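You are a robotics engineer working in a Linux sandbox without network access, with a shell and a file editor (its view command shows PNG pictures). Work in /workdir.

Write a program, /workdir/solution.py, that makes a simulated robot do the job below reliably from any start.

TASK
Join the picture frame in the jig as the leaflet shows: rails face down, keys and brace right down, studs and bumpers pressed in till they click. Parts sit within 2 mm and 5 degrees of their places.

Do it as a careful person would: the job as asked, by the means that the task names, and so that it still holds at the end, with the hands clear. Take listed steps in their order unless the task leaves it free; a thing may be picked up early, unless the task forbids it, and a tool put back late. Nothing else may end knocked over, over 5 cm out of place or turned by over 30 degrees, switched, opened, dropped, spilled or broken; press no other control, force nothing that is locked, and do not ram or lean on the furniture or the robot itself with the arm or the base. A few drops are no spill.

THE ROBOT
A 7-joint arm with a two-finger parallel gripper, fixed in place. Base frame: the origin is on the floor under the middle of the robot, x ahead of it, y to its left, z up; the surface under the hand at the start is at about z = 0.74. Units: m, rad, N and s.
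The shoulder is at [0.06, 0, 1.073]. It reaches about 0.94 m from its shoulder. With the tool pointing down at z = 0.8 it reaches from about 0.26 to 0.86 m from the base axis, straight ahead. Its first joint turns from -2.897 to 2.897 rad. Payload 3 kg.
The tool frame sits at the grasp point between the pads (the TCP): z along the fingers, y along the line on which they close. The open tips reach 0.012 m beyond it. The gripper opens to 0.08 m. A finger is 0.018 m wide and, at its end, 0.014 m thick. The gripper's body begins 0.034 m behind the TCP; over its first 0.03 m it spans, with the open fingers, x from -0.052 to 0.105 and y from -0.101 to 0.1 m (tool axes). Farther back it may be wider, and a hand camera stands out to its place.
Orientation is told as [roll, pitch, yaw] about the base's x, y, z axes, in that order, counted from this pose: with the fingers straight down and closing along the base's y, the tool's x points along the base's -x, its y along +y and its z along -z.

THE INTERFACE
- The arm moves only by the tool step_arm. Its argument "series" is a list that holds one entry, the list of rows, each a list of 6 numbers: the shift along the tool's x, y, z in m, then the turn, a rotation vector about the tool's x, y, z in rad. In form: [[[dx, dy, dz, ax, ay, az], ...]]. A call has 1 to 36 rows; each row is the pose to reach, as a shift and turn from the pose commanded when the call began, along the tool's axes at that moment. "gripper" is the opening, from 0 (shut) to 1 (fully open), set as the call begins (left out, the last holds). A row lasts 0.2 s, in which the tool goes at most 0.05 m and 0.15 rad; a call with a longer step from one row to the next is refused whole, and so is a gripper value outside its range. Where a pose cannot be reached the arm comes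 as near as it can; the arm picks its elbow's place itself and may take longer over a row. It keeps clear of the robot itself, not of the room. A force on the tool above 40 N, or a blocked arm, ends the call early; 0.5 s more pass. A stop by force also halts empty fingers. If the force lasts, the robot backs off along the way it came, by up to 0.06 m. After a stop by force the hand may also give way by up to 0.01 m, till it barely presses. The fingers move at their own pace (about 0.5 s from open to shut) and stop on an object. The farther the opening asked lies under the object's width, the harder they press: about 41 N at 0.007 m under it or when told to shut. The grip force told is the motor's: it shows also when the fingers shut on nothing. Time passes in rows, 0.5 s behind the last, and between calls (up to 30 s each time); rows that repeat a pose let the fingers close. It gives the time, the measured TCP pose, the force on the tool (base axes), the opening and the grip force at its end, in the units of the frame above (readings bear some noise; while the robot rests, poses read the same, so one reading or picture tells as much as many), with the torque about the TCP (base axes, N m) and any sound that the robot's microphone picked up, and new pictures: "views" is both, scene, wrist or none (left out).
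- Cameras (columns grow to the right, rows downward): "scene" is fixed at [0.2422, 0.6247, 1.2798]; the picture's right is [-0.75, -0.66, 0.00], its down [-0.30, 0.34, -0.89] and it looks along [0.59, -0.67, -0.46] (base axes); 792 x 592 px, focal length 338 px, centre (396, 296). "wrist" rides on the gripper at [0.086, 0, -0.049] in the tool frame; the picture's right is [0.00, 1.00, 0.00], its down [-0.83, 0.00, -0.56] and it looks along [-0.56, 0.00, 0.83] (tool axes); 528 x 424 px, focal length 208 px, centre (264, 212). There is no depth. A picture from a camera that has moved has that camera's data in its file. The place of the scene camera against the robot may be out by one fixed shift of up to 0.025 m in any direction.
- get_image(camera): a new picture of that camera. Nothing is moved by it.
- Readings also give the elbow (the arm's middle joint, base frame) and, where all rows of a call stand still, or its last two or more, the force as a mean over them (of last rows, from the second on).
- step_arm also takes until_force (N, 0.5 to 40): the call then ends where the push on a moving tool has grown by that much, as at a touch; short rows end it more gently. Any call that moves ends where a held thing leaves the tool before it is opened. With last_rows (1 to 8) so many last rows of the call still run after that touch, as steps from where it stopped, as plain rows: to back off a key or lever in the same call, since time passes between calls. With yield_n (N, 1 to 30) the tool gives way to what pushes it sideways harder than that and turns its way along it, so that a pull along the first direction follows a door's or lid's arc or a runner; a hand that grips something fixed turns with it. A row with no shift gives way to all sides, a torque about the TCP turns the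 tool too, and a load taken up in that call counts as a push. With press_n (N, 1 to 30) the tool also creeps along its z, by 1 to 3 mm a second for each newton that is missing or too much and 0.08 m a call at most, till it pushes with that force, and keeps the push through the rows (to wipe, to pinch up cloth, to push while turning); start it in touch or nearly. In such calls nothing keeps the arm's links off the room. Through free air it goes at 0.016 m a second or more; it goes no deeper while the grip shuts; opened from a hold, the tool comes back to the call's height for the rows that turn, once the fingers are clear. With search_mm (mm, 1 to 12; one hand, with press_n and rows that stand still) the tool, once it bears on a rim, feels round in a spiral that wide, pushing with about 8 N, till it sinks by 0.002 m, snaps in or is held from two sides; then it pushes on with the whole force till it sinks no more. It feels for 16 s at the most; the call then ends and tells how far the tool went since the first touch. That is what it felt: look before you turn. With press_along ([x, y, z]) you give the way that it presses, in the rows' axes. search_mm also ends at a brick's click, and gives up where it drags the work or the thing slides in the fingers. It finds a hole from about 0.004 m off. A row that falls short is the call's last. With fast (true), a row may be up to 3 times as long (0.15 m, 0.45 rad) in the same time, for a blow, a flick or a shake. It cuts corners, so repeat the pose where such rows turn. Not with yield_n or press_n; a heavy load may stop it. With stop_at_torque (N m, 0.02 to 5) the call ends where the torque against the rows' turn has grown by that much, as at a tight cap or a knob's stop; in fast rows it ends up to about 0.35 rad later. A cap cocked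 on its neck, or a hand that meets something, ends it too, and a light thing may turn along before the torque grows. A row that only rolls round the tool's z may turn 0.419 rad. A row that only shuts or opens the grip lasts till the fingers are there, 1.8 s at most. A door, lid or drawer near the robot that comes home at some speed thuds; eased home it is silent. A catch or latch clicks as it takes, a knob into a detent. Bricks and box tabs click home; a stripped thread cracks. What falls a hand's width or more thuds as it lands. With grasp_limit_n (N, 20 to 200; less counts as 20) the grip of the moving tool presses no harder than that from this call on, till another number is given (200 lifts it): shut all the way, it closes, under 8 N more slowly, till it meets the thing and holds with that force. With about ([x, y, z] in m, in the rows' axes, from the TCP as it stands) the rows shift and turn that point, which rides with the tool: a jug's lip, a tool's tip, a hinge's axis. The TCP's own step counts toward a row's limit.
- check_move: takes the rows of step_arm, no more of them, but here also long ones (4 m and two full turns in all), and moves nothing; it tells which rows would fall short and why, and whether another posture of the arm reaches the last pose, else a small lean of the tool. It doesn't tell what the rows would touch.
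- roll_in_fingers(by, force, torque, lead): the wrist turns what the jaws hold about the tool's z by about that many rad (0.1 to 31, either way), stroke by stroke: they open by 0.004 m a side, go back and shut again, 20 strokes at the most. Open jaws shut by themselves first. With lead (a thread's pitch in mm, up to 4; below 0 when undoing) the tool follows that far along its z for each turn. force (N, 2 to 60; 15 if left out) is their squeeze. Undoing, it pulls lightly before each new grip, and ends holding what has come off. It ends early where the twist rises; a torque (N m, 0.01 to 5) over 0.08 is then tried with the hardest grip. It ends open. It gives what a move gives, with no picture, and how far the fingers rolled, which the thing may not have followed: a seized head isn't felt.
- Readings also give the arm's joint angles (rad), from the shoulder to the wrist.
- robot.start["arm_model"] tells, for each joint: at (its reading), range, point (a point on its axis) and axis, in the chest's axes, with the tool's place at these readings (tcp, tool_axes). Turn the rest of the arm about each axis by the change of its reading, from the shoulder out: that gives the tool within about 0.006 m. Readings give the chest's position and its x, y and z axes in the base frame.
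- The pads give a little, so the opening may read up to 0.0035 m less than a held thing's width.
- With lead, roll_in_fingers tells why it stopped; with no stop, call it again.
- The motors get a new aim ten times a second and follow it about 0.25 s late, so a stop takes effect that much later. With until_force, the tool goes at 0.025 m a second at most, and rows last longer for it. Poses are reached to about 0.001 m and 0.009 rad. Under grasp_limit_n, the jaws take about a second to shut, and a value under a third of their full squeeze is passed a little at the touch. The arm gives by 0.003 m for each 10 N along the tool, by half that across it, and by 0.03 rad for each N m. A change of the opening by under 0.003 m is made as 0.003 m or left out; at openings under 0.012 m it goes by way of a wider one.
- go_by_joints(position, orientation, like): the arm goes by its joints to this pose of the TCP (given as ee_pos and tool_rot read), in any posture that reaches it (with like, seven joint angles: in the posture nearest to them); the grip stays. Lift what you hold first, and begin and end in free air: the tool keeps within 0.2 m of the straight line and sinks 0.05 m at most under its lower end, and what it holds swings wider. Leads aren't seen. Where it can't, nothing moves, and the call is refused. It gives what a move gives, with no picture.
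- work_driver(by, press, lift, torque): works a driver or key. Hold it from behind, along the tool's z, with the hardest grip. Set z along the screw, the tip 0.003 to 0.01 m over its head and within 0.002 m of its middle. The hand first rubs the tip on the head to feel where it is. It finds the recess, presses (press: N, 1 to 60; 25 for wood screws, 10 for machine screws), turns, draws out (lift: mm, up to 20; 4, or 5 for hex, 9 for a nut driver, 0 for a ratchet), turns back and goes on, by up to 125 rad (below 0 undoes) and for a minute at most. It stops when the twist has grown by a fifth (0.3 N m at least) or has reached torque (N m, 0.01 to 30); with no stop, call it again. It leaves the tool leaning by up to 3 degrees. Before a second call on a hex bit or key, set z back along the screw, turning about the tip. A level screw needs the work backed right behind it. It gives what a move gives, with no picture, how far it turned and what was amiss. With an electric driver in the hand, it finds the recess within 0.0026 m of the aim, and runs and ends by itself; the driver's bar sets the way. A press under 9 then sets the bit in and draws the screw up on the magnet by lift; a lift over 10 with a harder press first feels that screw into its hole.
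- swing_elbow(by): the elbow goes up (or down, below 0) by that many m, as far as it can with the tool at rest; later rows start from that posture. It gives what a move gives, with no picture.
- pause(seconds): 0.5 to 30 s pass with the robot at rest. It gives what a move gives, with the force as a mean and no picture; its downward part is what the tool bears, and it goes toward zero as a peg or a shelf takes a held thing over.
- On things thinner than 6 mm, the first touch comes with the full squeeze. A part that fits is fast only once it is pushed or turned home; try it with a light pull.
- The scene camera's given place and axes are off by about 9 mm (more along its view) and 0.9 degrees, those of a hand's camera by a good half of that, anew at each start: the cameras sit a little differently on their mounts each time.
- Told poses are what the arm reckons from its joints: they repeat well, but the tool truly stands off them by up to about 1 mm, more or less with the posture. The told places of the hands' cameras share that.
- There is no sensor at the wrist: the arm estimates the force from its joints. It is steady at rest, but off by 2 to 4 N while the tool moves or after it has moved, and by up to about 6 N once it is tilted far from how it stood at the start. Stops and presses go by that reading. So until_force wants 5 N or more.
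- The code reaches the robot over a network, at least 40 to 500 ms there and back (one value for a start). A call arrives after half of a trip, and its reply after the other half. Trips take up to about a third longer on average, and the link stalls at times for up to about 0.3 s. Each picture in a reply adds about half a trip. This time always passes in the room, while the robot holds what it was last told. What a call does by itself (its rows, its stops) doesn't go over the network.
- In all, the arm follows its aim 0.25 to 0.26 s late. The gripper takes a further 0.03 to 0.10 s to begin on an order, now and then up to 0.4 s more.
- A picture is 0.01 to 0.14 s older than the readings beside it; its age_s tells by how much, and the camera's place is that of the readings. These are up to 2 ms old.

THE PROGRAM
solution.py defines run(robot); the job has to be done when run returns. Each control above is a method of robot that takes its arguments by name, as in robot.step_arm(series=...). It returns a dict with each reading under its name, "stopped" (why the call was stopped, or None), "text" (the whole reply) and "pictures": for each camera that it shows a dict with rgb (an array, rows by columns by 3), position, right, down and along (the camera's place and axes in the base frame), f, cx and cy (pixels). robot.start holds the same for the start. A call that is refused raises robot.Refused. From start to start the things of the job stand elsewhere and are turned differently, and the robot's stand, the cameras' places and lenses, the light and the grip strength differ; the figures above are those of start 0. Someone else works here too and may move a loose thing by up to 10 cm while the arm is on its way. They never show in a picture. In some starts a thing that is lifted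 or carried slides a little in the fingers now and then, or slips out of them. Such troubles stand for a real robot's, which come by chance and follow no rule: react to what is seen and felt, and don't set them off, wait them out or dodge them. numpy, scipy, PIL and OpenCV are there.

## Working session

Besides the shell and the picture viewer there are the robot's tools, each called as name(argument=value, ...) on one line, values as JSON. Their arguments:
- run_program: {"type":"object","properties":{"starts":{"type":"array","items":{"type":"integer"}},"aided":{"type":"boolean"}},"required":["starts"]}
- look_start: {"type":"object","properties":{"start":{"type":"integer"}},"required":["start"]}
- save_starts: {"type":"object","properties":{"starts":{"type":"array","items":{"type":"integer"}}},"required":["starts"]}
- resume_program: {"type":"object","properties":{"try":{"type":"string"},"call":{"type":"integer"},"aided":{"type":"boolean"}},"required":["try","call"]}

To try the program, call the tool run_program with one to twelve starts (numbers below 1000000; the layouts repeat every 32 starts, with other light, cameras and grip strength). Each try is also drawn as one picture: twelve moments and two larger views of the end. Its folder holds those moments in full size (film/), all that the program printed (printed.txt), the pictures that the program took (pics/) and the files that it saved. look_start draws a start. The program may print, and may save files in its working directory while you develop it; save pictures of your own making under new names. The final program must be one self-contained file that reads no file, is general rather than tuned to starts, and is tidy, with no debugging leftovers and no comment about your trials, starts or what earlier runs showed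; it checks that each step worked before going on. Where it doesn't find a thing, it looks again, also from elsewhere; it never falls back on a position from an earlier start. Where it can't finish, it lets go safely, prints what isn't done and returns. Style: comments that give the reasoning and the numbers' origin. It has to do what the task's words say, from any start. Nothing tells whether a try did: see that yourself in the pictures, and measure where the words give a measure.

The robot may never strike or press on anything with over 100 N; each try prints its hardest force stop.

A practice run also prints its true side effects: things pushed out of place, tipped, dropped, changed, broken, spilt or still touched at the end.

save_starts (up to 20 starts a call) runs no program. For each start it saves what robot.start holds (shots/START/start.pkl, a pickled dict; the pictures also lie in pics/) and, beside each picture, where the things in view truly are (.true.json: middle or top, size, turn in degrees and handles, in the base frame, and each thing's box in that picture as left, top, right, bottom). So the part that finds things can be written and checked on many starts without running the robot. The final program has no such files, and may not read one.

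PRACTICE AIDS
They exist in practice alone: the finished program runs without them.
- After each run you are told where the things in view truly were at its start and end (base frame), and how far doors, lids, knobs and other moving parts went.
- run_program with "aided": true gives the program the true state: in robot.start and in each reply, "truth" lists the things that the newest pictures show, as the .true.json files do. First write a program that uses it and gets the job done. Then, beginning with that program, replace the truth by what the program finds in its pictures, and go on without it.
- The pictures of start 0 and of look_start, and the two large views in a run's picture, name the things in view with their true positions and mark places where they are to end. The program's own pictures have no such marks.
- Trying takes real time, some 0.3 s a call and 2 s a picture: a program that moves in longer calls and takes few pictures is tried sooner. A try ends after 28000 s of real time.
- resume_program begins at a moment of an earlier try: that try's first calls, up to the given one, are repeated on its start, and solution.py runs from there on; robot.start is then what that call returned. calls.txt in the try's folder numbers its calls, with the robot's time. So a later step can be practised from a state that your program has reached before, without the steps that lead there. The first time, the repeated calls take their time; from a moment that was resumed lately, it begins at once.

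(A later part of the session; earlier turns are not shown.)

View /workdir/runs/011_start3/film.png

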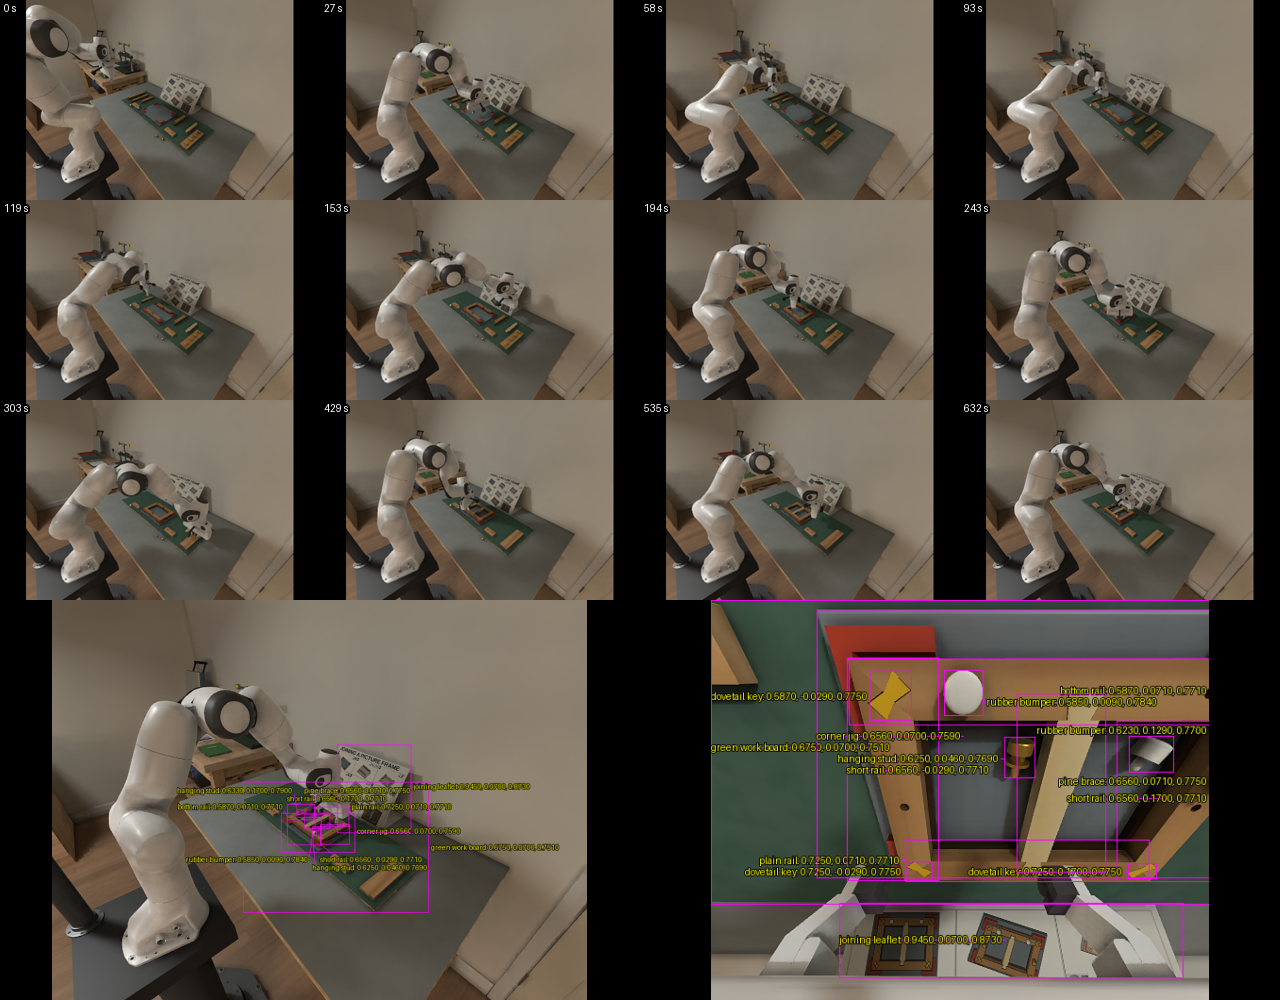

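```bash
cd /workdir && ls && wc -l src/*.py && cat build.sh && cat src/a_shapes.py
```

```text
__pycache__
build.sh
cal0.npy
cal0.py
cal0b.npy
cal1.py
d0
data0.pkl
dump2.py
explore.py
fitgeo.py
geo.py
lib0.py
mont.py
off.py
pics
runs
shots
solution.py
src
start0
t_close.py
t_dims.py
t_find.py
t_plan.py
  230 src/a_shapes.py
  278 src/b_view.py
  183 src/c_arm.py
  123 src/d_jig.py
   38 src/dev.py
  250 src/e_find.py
  200 src/f_plan.py
  329 src/g_job.py
   20 src/x_collect.py
   41 src/x_touch.py
 1692 total
#!/bin/bash
# build.sh main.py : development build
cd /workdir/src; cat [a-m]_*.py $1 dev.py > ../solution.py; python3 -m py_compile ../solution.py
"""Joins the picture frame in the jig, in the leaflet's order: long rails, short rails,
keys, brace, studs, bumpers.

Lengths are in mm.  Once the jig is found, all poses are 4x4 matrices in the jig's frame:
origin under its middle on the green board, x along its long side, y away from the robot.
"""
import itertools

import cv2
import numpy as np
from scipy import ndimage, optimize
from scipy.spatial.transform import Rotation

PI = np.pi
UP = np.array([0.0, 0.0, 1.0])


# ---------------------------------------------------------------- poses

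def pose(x=0.0, y=0.0, z=0.0, turn=(0.0, 0.0, 0.0)):
    T = np.eye(4)
    T[:3, :3] = cv2.Rodrigues(np.array(turn, float))[0]
    T[:3, 3] = x, y, z
    return T


def flat(x, y, z, yaw):
    return pose(x, y, z, (0, 0, yaw))


def pitched(angle):
    return pose(turn=(0, angle, 0))


def twist(T):
    """Shift and rotation vector of a pose."""
    return np.r_[T[:3, 3], Rotation.from_matrix(T[:3, :3]).as_rotvec()]


def untwist(t):
    return pose(*t[:3], t[3:6])


inv = np.linalg.inv


def apply(T, points):
    return np.asarray(points, float) @ T[:3, :3].T + T[:3, 3]


def raised(T, dz):
    return pose(z=dz) @ T


def heading(T):
    return np.arctan2(T[1, 0], T[0, 0])


def apart(A, B):
    """Horizontal distance between two poses."""
    return np.hypot(*(A[:2, 3] - B[:2, 3]))


def wrap(angle, low=-PI):
    return (angle - low) % (2 * PI) + low


def ramp(value, zero, one):
    return np.clip((value - zero) / (one - zero), 0, 1)


# ---------------------------------------------------------------- the parts

class Shape:
    """A union of prisms (anticlockwise outline, lower z, upper z) with points along its edges."""

    def __init__(self, prisms, holes=(), spacing=1.5):
        self.prisms = [(np.array(o, float), z0, z1) for o, z0, z1 in prisms]
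        self.holes = list(holes)
        self.corners = [np.vstack([np.c_[o, np.full(len(o), z)] for z in (z0, z1)])
                        for o, z0, z1 in self.prisms]
        self.vertices = np.vstack(self.corners)
        self.low, self.high = self.vertices.min(0), self.vertices.max(0)
        self.middle = np.array([0, 0, (self.low[2] + self.high[2]) / 2])
        self.round = len(self.prisms[0][0]) == len(circle(1))
        rows = []
        for k, (outline, z0, z1) in enumerate(self.prisms):
            rows += self._edge_rows(outline, z0, z1, spacing, k == 0)
        for x, y in self.holes:
            rows += [r for r in self._edge_rows(circle(HOLE_R, 16)[::-1] + (x, y), -9, 0, 9, True)
                     if r[-1]]
        # Each point has its tangent, the normals of the two faces that meet there, and the
        # way across the second face.  `rim` marks the outline of the top face.
        self.points, self.tangents, self.normal, self.other, self.across, self.rim = (
            np.array(column) for column in zip(*rows))

    @staticmethod
    def _edge_rows(outline, z0, z1, spacing, is_top):
        ring = np.c_[outline, np.zeros(len(outline))]
        sides = np.roll(ring, -1, 0) - ring
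        lengths = np.linalg.norm(sides, axis=1)
        normals = np.cross(sides / lengths[:, None], UP)
        rows = []
        for i, (start, side, length) in enumerate(zip(ring, sides, lengths)):
            # Long straight sides get fewer points, so that the short ones count in a fit.
            count = int(np.clip(length / spacing - 1, 1, 6 + length / 6))
            for s in np.arange(1, count + 1) / (count + 1):
                for z, sign in ((z1, 1), (z0, -1)):
                    rows.append((start + s * side + z * UP, side / length, sign * UP, normals[i],
                                 -sign * (z1 - z0) * UP, is_top and sign > 0))
            count = int(np.clip((z1 - z0) / spacing - 1, 1, 5))
            for s in np.arange(1, count + 1) / (count + 1):
                rows.append((start + (z0 + s * (z1 - z0)) * UP, UP, normals[i - 1], normals[i],
                             0 * UP, False))
        return rows

    def paint(self, mask, k, uv):
        """Fills the region that prism k covers, given its corners' places in the mask."""
        uv, n = np.rint(np.clip(uv, -1e4, 1e4) * 16).astype(np.int32), len(self.prisms[k][0])
        if self.round:
            faces = [cv2.convexHull(uv)]
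        else:
            faces = [uv[:n], uv[n:]] + [uv[[i, (i + 1) % n, (i + 1) % n + n, i + n]] for i in range(n)]
        for face in faces:
            cv2.fillPoly(mask, [face], 255, shift=4)
        return mask

    def contains(self, points):
        found = np.zeros(points.shape[:-1], bool)
        for outline, z0, z1 in self.prisms:
            level = (points[..., 2] > z0) & (points[..., 2] < z1)
            x, y = points[level][:, :1], points[level][:, 1:2]
            (ax, ay), (bx, by) = outline.T, np.roll(outline, 1, 0).T
            crossed = ((ay > y) != (by > y)) & (x < ax + (y - ay) * (bx - ax) / (by - ay + 1e-12))
            found[level] |= crossed.sum(1) % 2 == 1
        return found


def circle(radius, count=20):
    angles = np.arange(count) * 2 * PI / count
    return radius * np.c_[np.cos(angles), np.sin(angles)]


def oblong(length, width, x=0.0, y=0.0):
    return np.array([(1, -1), (1, 1), (-1, 1), (-1, -1)]) * (length / 2, width / 2) + (x, y)


def rail_shape(half, brace_pocket, holes):
    """Back up, y toward the middle of the frame: a back of 27 x 14 on a face of 32 x 7."""
    along, inward = np.array([-1, 1]) / 2 ** 0.5, np.array([-1, -1]) / 2 ** 0.5
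    neck = np.array([half - 16, 2.5])
    right = [(half, -13.5), neck - 3.3 * along, neck - 5.83 * along + 10.3 * inward,
             neck + 5.83 * along + 10.3 * inward, neck + 3.3 * along, (half - 27, 13.5)]
    if brace_pocket:
        right += [(6.35, 13.5), (9.35, 0.7)]
    right = np.array(right)
    face = [(half, -13.5), (half - 32, 18.5), (32 - half, 18.5), (-half, -13.5)]
    return Shape([(np.vstack([right, right[::-1] * (-1, 1)]), -14, 0), (face, -21, -14)], holes)


def corner_outline(sx, sy):
    outline = np.array([(127.4, 97.4), (75.4, 97.4), (75.4, 87.4), (117.4, 87.4), (117.4, 45.4),
                        (127.4, 45.4)]) * (sx, sy)
    return outline[::sx * sy]


# Sizes as measured in calibrated hand-camera pictures.  A part's origin is the middle of the
# face that ends up on top.
HOLE_R = 3.1
BRACE_END = np.array([(57.6, -11), (57.6, -6.05), (70.5, -9.05), (70.5, 9.05), (57.6, 6.05),
                      (57.6, 11)])
SHAPES = {
    "bottom rail": rail_shape(115, True, [(-62, 0), (62, 0)]),
    "plain rail": rail_shape(115, True, []),
    "short rail": rail_shape(85, False, [(0, 0)]),
    "key": Shape([([(10, -5.5), (10, 5.5), (0, 3), (-10, 5.5), (-10, -5.5), (0, -3)], -14, 0)]),
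    "brace": Shape([(np.vstack([BRACE_END, -BRACE_END]), -14, 0)]),
    "stud": Shape([(circle(7.8), -7.8, 0), (circle(4.4), -13.3, -7.8), (circle(7.8), -16, -13.3),
                   (circle(2.8, 12), -24.6, -16)]),
    "bumper": Shape([(circle(9), -11.6, 0), (circle(2.8, 12), -20.6, -11.6)]),
}
CORNER_SIGNS = [(-1, -1), (1, -1), (1, 1), (-1, 1)]
CORNERS = [Shape([(corner_outline(*signs), 12, 21)], spacing=3) for signs in CORNER_SIGNS]

MATERIAL = {"key": "yellow", "stud": "yellow", "bumper": "white"}

# Heights over the green board.
TABLE_Z, PLATE_Z, CORNER_Z, FRAME_Z, HOLDER_Z = -9.0, 12.0, 21.0, 33.0, 14.0
BOARD = Shape([(oblong(880, 330, 0, 20), TABLE_Z, 0)], spacing=99)
PLATE = Shape([(oblong(270, 210), 0, PLATE_Z)], spacing=99)
# The two holders for studs and bumpers, and the block for the keys.
BLOCKS = Shape([(oblong(90, 36, 235, -90), 0, HOLDER_Z), (oblong(90, 36, -240, -90), 0, HOLDER_Z),
                (oblong(60, 190, 385, -20), 0, 12)], spacing=99)
HOLDER_HOLES = [(210, -90), (260, -90), (-215, -90), (-265, -90)]
# The leaflet is a wedge behind the jig: y of its foot, half its width, its slope, its height.
LEAFLET_Y, LEAFLET_X, LEAFLET_SLOPE, LEAFLET_Z = 192.0, 210.0, 1.4, 256.0
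LEAFLET = np.array([(side * LEAFLET_X, y, z) for side in (-1, 1) for y, z in
                    ((LEAFLET_Y, TABLE_Z), (390, TABLE_Z), (380, LEAFLET_Z))])


def hand_boxes(opening):
    """Lower and upper corners of boxes round the fingers, in the tool's frame."""
    boxes = []
    for side in (-1, 1):
        for x, inner, outer, z0, z1 in ((9, 0, 14.5, -6, 12.3), (10, 4, 21, -16, -6),
                                        (10.5, 4, 27, -40, -16)):
            y0, y1 = sorted((side * (opening / 2 + inner), side * (opening / 2 + outer)))
            boxes.append(((-x, y0, z0), (x, y1, z1)))
    return np.array(boxes + [((-24, -101, -100), (24, 101, -34))], float)


def box_corners(low, high):
    return np.array(list(itertools.product(*zip(low, high))), float)


def box_points(low, high, spacing):
    """Points over the faces of a box."""
    grid = np.array(list(itertools.product(*(np.linspace(a, b, int(abs(b - a) / spacing) + 2)
                                             for a, b in zip(low, high)))))
    return grid[np.any((grid == low) | (grid == high), 1)]


FINGER = np.vstack([box_points(low, high, spacing)
                    for (low, high), spacing in zip(hand_boxes(0)[3:6], (2.5, 5, 6))])
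# The gripper's body, the housing behind it, the camera and the wrist.  The sizes are those
# given, with the corners that come down first on a tilted hand.
HAND_BODY = np.vstack([box_points(*box) for box in (
    ((-24, -101, -44), (24, 101, -34), 8), ((-52, -101, -60), (-24, 101, -45), 9),
    ((60, -16, -60), (97, 16, -49), 8), ((97, -16, -75), (106, 16, -60), 8),
    ((-55, -101, -100), (35, 101, -75), 25), ((-75, -75, -260), (75, 75, -120), 40))])
```

```bash
cd /workdir && cat src/b_view.py src/c_arm.py
```

```text
# ---------------------------------------------------------------- pictures

def camera_pose(picture):
    """The told pose of a picture's camera in the base frame."""
    u, _, v = np.linalg.svd(np.array([picture["right"], picture["down"], picture["along"]]).T)
    T = pose(*1e3 * np.array(picture["position"]))
    T[:3, :3] = u @ v
    return T


class View:
    """A picture with the pose of its camera and, for the hand's camera, of the tool."""

    def __init__(self, picture, camera, tool=None, opening=80.0, grey=None):
        self.rgb = np.asarray(picture["rgb"], np.float32)
        self.f = picture["f"]
        self.centre = np.array([picture["cx"], picture["cy"]]) - 0.5
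        self.size = np.array(self.rgb.shape[1::-1])
        self.camera, self.tool, self.opening = camera, tool, opening
        self.grey = np.ones(3) if grey is None else grey
        self.load = None
        self._maps = {}

    @property
    def eye(self):
        return self.camera[:3, 3]

    def project(self, points):
        q = (points - self.eye) @ self.camera[:3, :3]
        return self.centre + self.f * q[..., :2] / np.maximum(q[..., 2:], 1.0)

    def on_plane(self, pixel, z):
        ray = self.camera[:3, :3] @ np.r_[(pixel - self.centre) / self.f, 1]
        return self.eye + ray * (z - self.eye[2]) / min(ray[2], -1e-3)

    def sees(self, points, border=4):
        """Which points lie in the picture and are not behind the hand."""
        uv = self.project(points)
        seen = np.all((uv > border) & (uv < self.size - 1 - border), -1)
        seen &= (points - self.eye) @ self.camera[:3, 2] > 15
        if self.tool is not None:
            start = apply(inv(self.tool), self.eye)
            ray = apply(inv(self.tool), points) - start + 1e-9
            for low, high in hand_boxes(self.opening):
                a, b = (low - 1 - start) / ray, (high + 1 - start) / ray
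                enter, leave = np.minimum(a, b).max(-1), np.maximum(a, b).min(-1)
                seen &= (enter > leave) | (enter > 1) | (leave < 0)
        return seen

    def silhouette(self, shape, T):
        """Mask of the picture region that a part covers."""
        mask = np.zeros(self.rgb.shape[:2], np.uint8)
        for k, corners in enumerate(shape.corners):
            corners = apply(T, corners)
            if np.any((corners - self.eye) @ self.camera[:3, 2] > 15):
                shape.paint(mask, k, self.project(corners))
        return mask

    def clear(self):
        """Mask of the pixels that neither the hand nor what it holds covers."""
        if "clear" not in self._maps:
            mask = np.ones(self.rgb.shape[:2], np.uint8)
            if self.tool is not None:
                for low, high in hand_boxes(self.opening):
                    uv = self.project(apply(self.tool, box_corners(low - 1.5, high + 1.5)))
                    cv2.fillConvexPoly(mask, cv2.convexHull(np.int32(np.clip(uv, -1e4, 1e4))), 0)
            if self.load:
                mask[cv2.dilate(self.silhouette(*self.load), np.ones((9, 9))) > 0] = 0
            self._maps["clear"] = mask.astype(np.float32)
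        return self._maps["clear"]

    def tints(self):
        """Log ratios red/green and blue/green, which shade hardly alters, and brightness."""
        if "tints" not in self._maps:
            r, g, b = cv2.split(np.log(cv2.GaussianBlur(self.rgb, (0, 0), 0.6)
                                       / np.float32(self.grey) + 6))
            self._maps["tints"] = r - g, b - g, g
        return self._maps["tints"]

    def colour(self, name):
        """How surely each pixel shows this material, from 0 to 1."""
        if name not in self._maps:
            red, blue, light = self.tints()
            if name == "red":
                sure = ramp(red, 0.55, 0.8) * ramp(blue, -0.9, -0.6)
            elif name == "wood":
                sure = ramp(red - blue, 0.25, 0.42) * ramp(red, 0.65, 0.5) * ramp(blue, -0.9, -0.7)
            elif name == "yellow":
                sure = ramp(blue, -0.55, -0.75) * ramp(red, 0.8, 0.6)
            else:
                sure = ramp(red, -0.1, -0.03) * ramp(red - blue, 0.4, 0.28)
            self._maps[name] = np.float32(sure)
        return self._maps[name]

    def bright_spots(self):
        """White things on the grey table differ from it only in being lighter than around."""
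        light = self.tints()[2]
        width = 2 * int(16 * self.f / self.eye[2]) + 1
        above = cv2.morphologyEx(light, cv2.MORPH_TOPHAT, np.ones((width, width), np.uint8))
        return np.float32(ramp(above, 0.04, 0.2)) * self.colour("white")

    def edge_distances(self):
        """For each of eight edge directions, every pixel's distance to the nearest such edge."""
        if "edges" not in self._maps:
            image = np.log(cv2.GaussianBlur(self.rgb, (0, 0), 0.9) + 25)
            dx, dy = (cv2.Sobel(image, -1, *way, scale=1000 / 8) for way in ((1, 0), (0, 1)))
            strongest = np.argmax(dx ** 2 + dy ** 2, 2)[..., None]
            dx, dy = (np.take_along_axis(d, strongest, 2)[..., 0] for d in (dx, dy))
            edges = cv2.Canny(np.int16(dx), np.int16(dy), 13, 24, L2gradient=True) > 0
            angle = np.arctan2(dy, dx)
            self._maps["edges"] = np.array([cv2.distanceTransform(
                np.uint8(~edges | (np.abs(np.sin(angle - k * PI / 8)) > 0.42)), cv2.DIST_L2, 3)
                for k in range(8)])
        return self._maps["edges"]

    def from_above(self, image, area, z, cell):
        """An image laid out on the plane at height z over (x0, y0, x1, y1), with its valid part."""
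        x, y = np.meshgrid(np.arange(area[0], area[2], cell), np.arange(area[1], area[3], cell))
        points = np.dstack([x, y, np.full(x.shape, z)])
        uv = np.float32(self.project(points))
        valid = cv2.remap(self.clear(), uv, None, cv2.INTER_NEAREST)
        valid *= (points - self.eye) @ self.camera[:3, 2] > 15
        return cv2.remap(image, uv, None, cv2.INTER_LINEAR) * valid, valid

    def edge_normals(self, points, tangents):
        along = self.project(points + 0.1 * tangents) - self.project(points)
        return along[:, ::-1] * (1, -1) / (np.linalg.norm(along, axis=1, keepdims=True) + 1e-12)

    def visible_edges(self, shape, T, rim_only, held=False):
        """Indices of the edge points of a part that show as single clean edges."""
        local_eye = apply(inv(T), self.eye)
        ray = local_eye - shape.points
        ray /= np.linalg.norm(ray, axis=1, keepdims=True)
        first, second = (ray * shape.normal).sum(1) > 0, (ray * shape.other).sum(1) > 0
        # Where both faces show, the second must be wide enough to tell its two edges apart.
        span = np.abs((np.cross(shape.across, shape.tangents) * ray).sum(1))
        span *= self.f / np.linalg.norm(local_eye - shape.points, axis=1)
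        good = (first != second) | (first & second & (span > 3.5))
        if rim_only:
            good &= shape.rim
        index = np.flatnonzero(good)
        index = index[self.sees(apply(T, shape.points[index]))]
        if self.load and not held:
            u, v = np.int32(np.rint(self.project(apply(T, shape.points[index])))).T
            index = index[self.clear()[v, u] > 0]
        if not rim_only:
            start = shape.points[index] + 0.2 * (shape.normal[index] + shape.other[index])
            march = start[:, None] + ray[index, None] * np.array([1, 2.5, 5, 8, 12, 17, 24])[:, None]
            index = index[~shape.contains(march).any(1)]
        return index

    def find_edges(self, points, tangents, reach):
        """The strongest colour step within `reach` pixels across each projected edge point.

        Returns where it lies, the edge's normal in the picture, and a weight (0: no edge).
        """
        uv, normal = self.project(points), self.edge_normals(points, tangents)
        along = normal[:, ::-1] * (-1, 1)
        steps = np.arange(-reach - 1.5, reach + 1.51, 0.25)
        line = uv[:, None] + steps[:, None] * normal[:, None]
        profile = sum(cv2.remap(self.rgb, np.float32(line + k * along[:, None]), None,
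                                cv2.INTER_CUBIC, borderMode=cv2.BORDER_REPLICATE)
                      for k in (-1, 0, 1)) / 3
        slope = 4 * np.linalg.norm(ndimage.gaussian_filter1d(profile, 2.0, axis=1, order=1), axis=2)
        peak = (slope >= np.roll(slope, 1, 1)) & (slope >= np.roll(slope, -1, 1))
        peak &= np.abs(steps) <= reach
        best = np.argmax(peak * slope * np.exp(-0.5 * (steps / reach) ** 2), 1).clip(1, len(steps) - 2)
        row = np.arange(len(best))
        a, b, c = slope[row, best - 1], slope[row, best], slope[row, best + 1]
        offset = steps[best] + 0.125 * (a - c) / np.minimum(a - 2 * b + c, -1e-6)
        contrast = b / (profile[row, best].max(1) + 30)
        weight = peak[row, best] * ramp(contrast, 0.025, 0.08)
        return uv + offset[:, None] * normal, normal, weight


def settle(misfit, weight, start, prior, spread, scale, rounds=4):
    """Gauss-Newton on misfit(x), in pixels, heedless of points far more than `scale` off.

    `spread` tells how far each unknown may be expected to lie from `prior`.
    """
    x = start.copy()
    for _ in range(rounds):
        r = misfit(x)
        steps = np.minimum(spread, 1.0) * 1e-3
        J = np.array([(misfit(x + step) - r) / step.sum() for step in np.diag(steps)]).T
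        # Neighbouring points share their errors, so each counts as good to one pixel only.
        w = weight / (1 + (r / scale) ** 2)
        H = J.T @ (J * w[:, None]) + np.diag(spread ** -2.0)
        x -= np.linalg.solve(H, J.T @ (w * r) + (x - prior) / spread ** 2)
    return x


def fit_edges(shape, T, views, spread, reaches=(3, 2, 1.5), rim_only=True, held=False,
              prior=None, select=None):
    """Moves a part's pose till its edges lie on those in the views.

    `spread` is the doubt about the prior pose along and about the part's own axes.  Returns
    the pose, the share of its visible edge points that were found, and their number.
    """
    prior = T if prior is None else prior
    x, spread = twist(inv(prior) @ T), np.array(spread, float)
    for reach in reaches:
        seen = []
        for view in views:
            index = view.visible_edges(shape, T, rim_only, held)
            if select is not None:
                index = index[select[index]]
            if len(index):
                seen.append((view, shape.points[index], *view.find_edges(
                    apply(T, shape.points[index]), shape.tangents[index] @ T[:3, :3].T, reach)))
        if not seen:
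            return T, 0.0, 0

        def misfit(x):
            moved = prior @ untwist(x)
            return np.concatenate([((view.project(apply(moved, points)) - uv) * normal).sum(1)
                                   for view, points, uv, normal, _ in seen])

        weight = np.concatenate([s[-1] for s in seen])
        x = settle(misfit, weight, x, np.zeros(6), spread, reach / 3)
        T = prior @ untwist(x)
    return T, np.mean((np.abs(misfit(x)) < 1) & (weight > 0.2)), len(weight)


def likeness(name, T, views, shifts=((0, 0, 0),), blur=1.3, held=False):
    """How well the views show a part at a pose, for each of some shifts of it: 1 at best.

    Its edges have to lie within about `blur` pixels of edges in the pictures, with its
    material inside its outline and not outside.
    """
    shape, shifts = SHAPES[name], np.array(shifts, float)
    total, count = np.zeros(len(shifts)), 20.0 / max(len(shape.points), 200) ** 0.5
    for view in views:
        index = view.visible_edges(shape, T, False, held)
        if len(index) < 3:
            continue
        points = apply(T, shape.points[index])
        normal = view.edge_normals(points, shape.tangents[index] @ T[:3, :3].T)
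        uv = view.project(points + shifts[:, None])

        def pixels(offset):
            return tuple(np.int32(np.clip(uv + offset + 0.5, 0, view.size - 1)).T[::-1])

        way = np.int32(np.rint(np.arctan2(normal[:, 1], normal[:, 0]) * 8 / PI)) % 8
        fit = np.exp(-0.5 * (view.edge_distances()[(way[:, None], *pixels(0))] / blur) ** 2)
        material, cover = view.colour(MATERIAL.get(name, "wood")), view.silhouette(shape, T)
        for offset in (2.5 * normal, -2.5 * normal):
            u, v = np.int32(np.clip(view.project(points) + offset + 0.5, 0, view.size - 1)).T
            shown, inside = material[pixels(offset)], cover[v, u, None] > 0
            # Grey table or more wood may well lie beside a part, but hardly more yellow.
            fit -= np.where(inside, 0.4 * (1 - shown), 0.4 * shown * (MATERIAL.get(name) == "yellow"))
        total += fit.sum(0)
        count += len(index)
    return total / count


def match_outline(image, valid, outlines, cell, angles, rim):
    """Best fit of outlines, surrounded by `rim` mm of something else, for every place.

    Returns the score, 1 at most, and its angle, as maps like `image`.
    """
    radius = int((max(np.linalg.norm(o, axis=1).max() for o in outlines) + rim) / cell) + 2
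    signed = np.float32((image - 0.5) * valid)
    best, best_angle = np.full(image.shape, -1, np.float32), np.zeros(image.shape)
    brush = cv2.getStructuringElement(cv2.MORPH_ELLIPSE, (2 * int(rim / cell) + 1,) * 2)
    for angle in angles:
        inside = np.zeros((2 * radius + 1,) * 2, np.uint8)
        turn = flat(0, 0, 0, angle)[:2, :2]
        cv2.fillPoly(inside, [np.int32((o @ turn.T / cell + radius) * 16) for o in outlines], 1,
                     shift=4)
        around = cv2.dilate(inside, brush) - inside
        kernel = np.float32(inside / inside.sum() - around / around.sum())
        score = cv2.filter2D(signed, -1, kernel, borderType=cv2.BORDER_CONSTANT)
        best_angle[score > best] = angle
        best = np.maximum(best, score)
    return best, best_angle


# ---------------------------------------------------------------- the arm

FINGERS_DOWN = np.diag([-1.0, 1.0, -1.0, 1.0])
TIP = 12.3          # the fingertips lie this far beyond the TCP
# The last joint's range, less a margin, as the hand's heading off the arm's own direction.
YAW_RANGE = (-1.9, 3.5)
STRETCH = 713.0     # shoulder to wrist; the arm is straight at 719


def hand(x, y, z, yaw, tilt=0.0):
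    """Tool pose with the camera behind as seen along `yaw`; a positive tilt lifts the camera."""
    return flat(x, y, z, yaw) @ pitched(tilt) @ FINGERS_DOWN


def yaw_of(tool):
    return np.arctan2(-tool[0, 1], tool[1, 1])


class Arm:
    """The robot's controls in the working frame."""

    def __init__(self, robot):
        self.robot, self.reply = robot, robot.start
        self.base = np.eye(4)
        self.grey = None
        self.model = {key: np.array(value) for key, value in robot.start["arm_model"].items()}
        self.chest = pose(*1e3 * np.array(robot.start["chest position"]))
        self.chest[:3, :3] = np.array(robot.start["chest axes"]).T
        self.told_mount = inv(self.tool) @ camera_pose(robot.start["pictures"]["wrist"])
        self.mount_error = np.eye(4)
        self.load = None

    @property
    def tool(self):
        T = pose(*1e3 * np.array(self.reply["ee_pos"]))
        T[:3, :3] = Rotation.from_euler("xyz", self.reply["tool_rot"]).as_matrix()
        return self.base @ T @ FINGERS_DOWN

    @property
    def shoulder(self):
        return apply(self.base @ self.chest, 1e3 * self.model["point"][0])

    @property
    def opening(self):
        return 1e3 * self.reply["grip_width"]

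    @property
    def stopped(self):
        return self.reply["stopped"] or ""

    @property
    def mount(self):
        return self.told_mount @ self.mount_error

    def view(self):
        """The hand camera's picture of the last reply, or a new one."""
        pictures = self.reply.get("pictures") or self.robot.get_image(camera="wrist")["pictures"]
        told = self.base @ camera_pose(pictures["wrist"])
        view = View(pictures["wrist"], told @ self.mount_error, told @ inv(self.told_mount),
                    self.opening, self.grey)
        if self.load:
            view.load = self.load[0], view.tool @ self.load[1]
        return view

    def bearing(self, point):
        x, y = np.subtract(point[:2], self.shoulder[:2])
        return np.arctan2(y, x)

    def wrist_yaw(self, tool):
        """The hand's heading off the arm's direction, cut in the middle of what it can't reach."""
        return wrap(yaw_of(tool) - self.bearing(tool[:3, 3]), np.mean(YAW_RANGE) - PI)

    def stretch(self, tool):
        """Shoulder to wrist, which is 207 behind the TCP and 88 beside the tool's axis."""
        way = self.shoulder - apply(tool, (0, 0, -207))
        along = way @ tool[:3, 2]
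        return np.hypot(along, np.sqrt(way @ way - along ** 2) - 88)

    def joints_for(self, tool):
        """Joint angles that reach a pose with the elbow straight up, or None."""
        goal, model = inv(self.base @ self.chest) @ tool, self.model
        rest = pose(*1e3 * model["tcp"])
        rest[:3, :3] = model["tool_axes"].T
        x, y = goal[:2, 3] - 1e3 * model["point"][0, :2]
        q = np.array([np.arctan2(y, x), 0.6, 0, 1.7, 0, 1.1, -self.wrist_yaw(tool)])
        for _ in range(25):
            T, lines = np.eye(4), []
            for angle, point, axis in zip(q - model["at"], 1e3 * model["point"], model["axis"]):
                lines.append((apply(T, point), T[:3, :3] @ axis))
                T = T @ pose(*point, angle * axis) @ pose(*-point)
            T = T @ rest
            error = np.r_[(goal - T)[:3, 3] / 300, twist(goal @ inv(T))[3:]]
            if np.linalg.norm(error) < 2e-3:
                low, high = model["range"].T
                return q if np.all((q > low + 0.12) & (q < high - 0.12)) else None
            points, axes = np.array(lines).transpose(1, 0, 2)
            J = np.c_[np.cross(axes, T[:3, 3] - points) / 300, axes].T
            J[:, 2] = 0
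            step = J.T @ np.linalg.solve(J @ J.T + 1e-4 * np.eye(6), error)
            q += step * min(1, 0.4 / np.abs(step).max())
        return None

    def reaches(self, tool):
        """Within reach and, if tilted, clear of the straight wrist, where the arm follows badly."""
        q = self.joints_for(tool) if self.stretch(tool) < STRETCH else None
        return q is not None and (q[5] > 0.25 or tool[2, 2] < -0.98)

    def elbow_astray(self):
        """Straight moves let the elbow wander off, till joints run out."""
        return abs(self.reply["joint angles"][2]) > 0.35

    def raise_elbow(self):
        tool, q = self.tool, self.joints_for(self.tool)
        if q is None or not self.elbow_astray():
            return
        tool = inv(self.base) @ tool @ FINGERS_DOWN
        try:
            self.reply = self.robot.go_by_joints(
                position=(tool[:3, 3] / 1e3).tolist(), like=q.tolist(),
                orientation=Rotation.from_matrix(tool[:3, :3]).as_euler("xyz").tolist())
            note("  elbow", q, self.reply["joint angles"], self.stopped)  #D
        except self.robot.Refused as refusal:
            note("  elbow refused", refusal)  #D
            pass

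    def run(self, poses, opening=None, look=False, **options):
        """Goes through poses, one a row.  Rows count from the measured pose, which takes out
        the arm's standing error."""
        if opening is not None:
            options["gripper"] = float(np.clip(opening / 80, 0, 1))
        start = inv(self.tool)
        rows = [(twist(start @ T) * (1e-3, 1e-3, 1e-3, 1, 1, 1)).tolist() for T in poses]
        self.reply = self.robot.step_arm(series=[rows], views="wrist" if look else "none", **options)
        note("  run", len(rows), twist(poses[-1])[:3], "->", twist(self.tool)[:3], self.reply["contact_force"], round(self.opening, 1), options, self.stopped[:60], [(k, v) for k, v in self.reply.items() if k not in STD])  #D

    def line(self, start, goal, step, turn=0.13):
        """Poses from start to goal, turning the hand the way round that its joint allows."""
        way = goal[:3, 3] - start[:3, 3]
        yaw = (self.wrist_yaw(goal) - self.wrist_yaw(start)
               + wrap(self.bearing(goal[:3, 3]) - self.bearing(start[:3, 3])))
        lean = twist(inv(flat(0, 0, 0, yaw) @ start) @ goal)[3:]
        count = int(max(np.linalg.norm(way) / step, (abs(yaw) + np.linalg.norm(lean)) / turn)) + 1
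        poses = []
        for s in np.arange(1, count + 1) / count:
            T = flat(0, 0, 0, s * yaw) @ start @ pose(turn=s * lean)
            T[:3, 3] = start[:3, 3] + s * way
            poses.append(T)
        return poses

    def move(self, *goals, step=40.0, rest=0, look=False, **options):
        """Moves straight from goal to goal, `step` mm a row.  False if it was stopped."""
        poses = [self.tool]
        for goal in goals:
            poses += self.line(poses[-1], goal, step)
        # A picture may be 0.14 s older than the readings: the arm has to be at rest by then.
        poses = poses[1:] + poses[-1:] * max(rest, 2 * look)
        while poses:
            # Calls are cut so that no row turns by more than half a turn from their start.
            turned = np.cumsum([np.linalg.norm(twist(inv(a) @ b)[3:])
                                for a, b in zip([self.tool] + poses, poses[:36])])
            count = int(np.sum(turned < 3.0))
            self.run(poses[:count], look=look and count == len(poses), **options)
            poses = poses[count:]
            if self.stopped:
                return False
        return True

    def travel(self, goal, height, **options):
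        """Goes to a pose by way of a safe height of the TCP."""
        here = self.tool
        way = [raised(T, height - T[2, 3]) for T in (here, goal) if T[2, 3] < height - 1]
        return self.move(*way, goal, **options)

    def camera_at(self, x, y, z, yaw, tilt=0.0):
        """Tool pose that puts the camera at a point, or as near to it as the arm reaches."""
        tool = hand(0, 0, 0, yaw, tilt)
        tool[:3, 3] = (x, y, z) - (tool @ self.mount)[:3, 3]
        bearing = self.bearing(tool[:3, 3])
        while self.stretch(tool) > STRETCH - 12:
            tool = pose(-5 * np.cos(bearing), -5 * np.sin(bearing)) @ tool
        return tool
```

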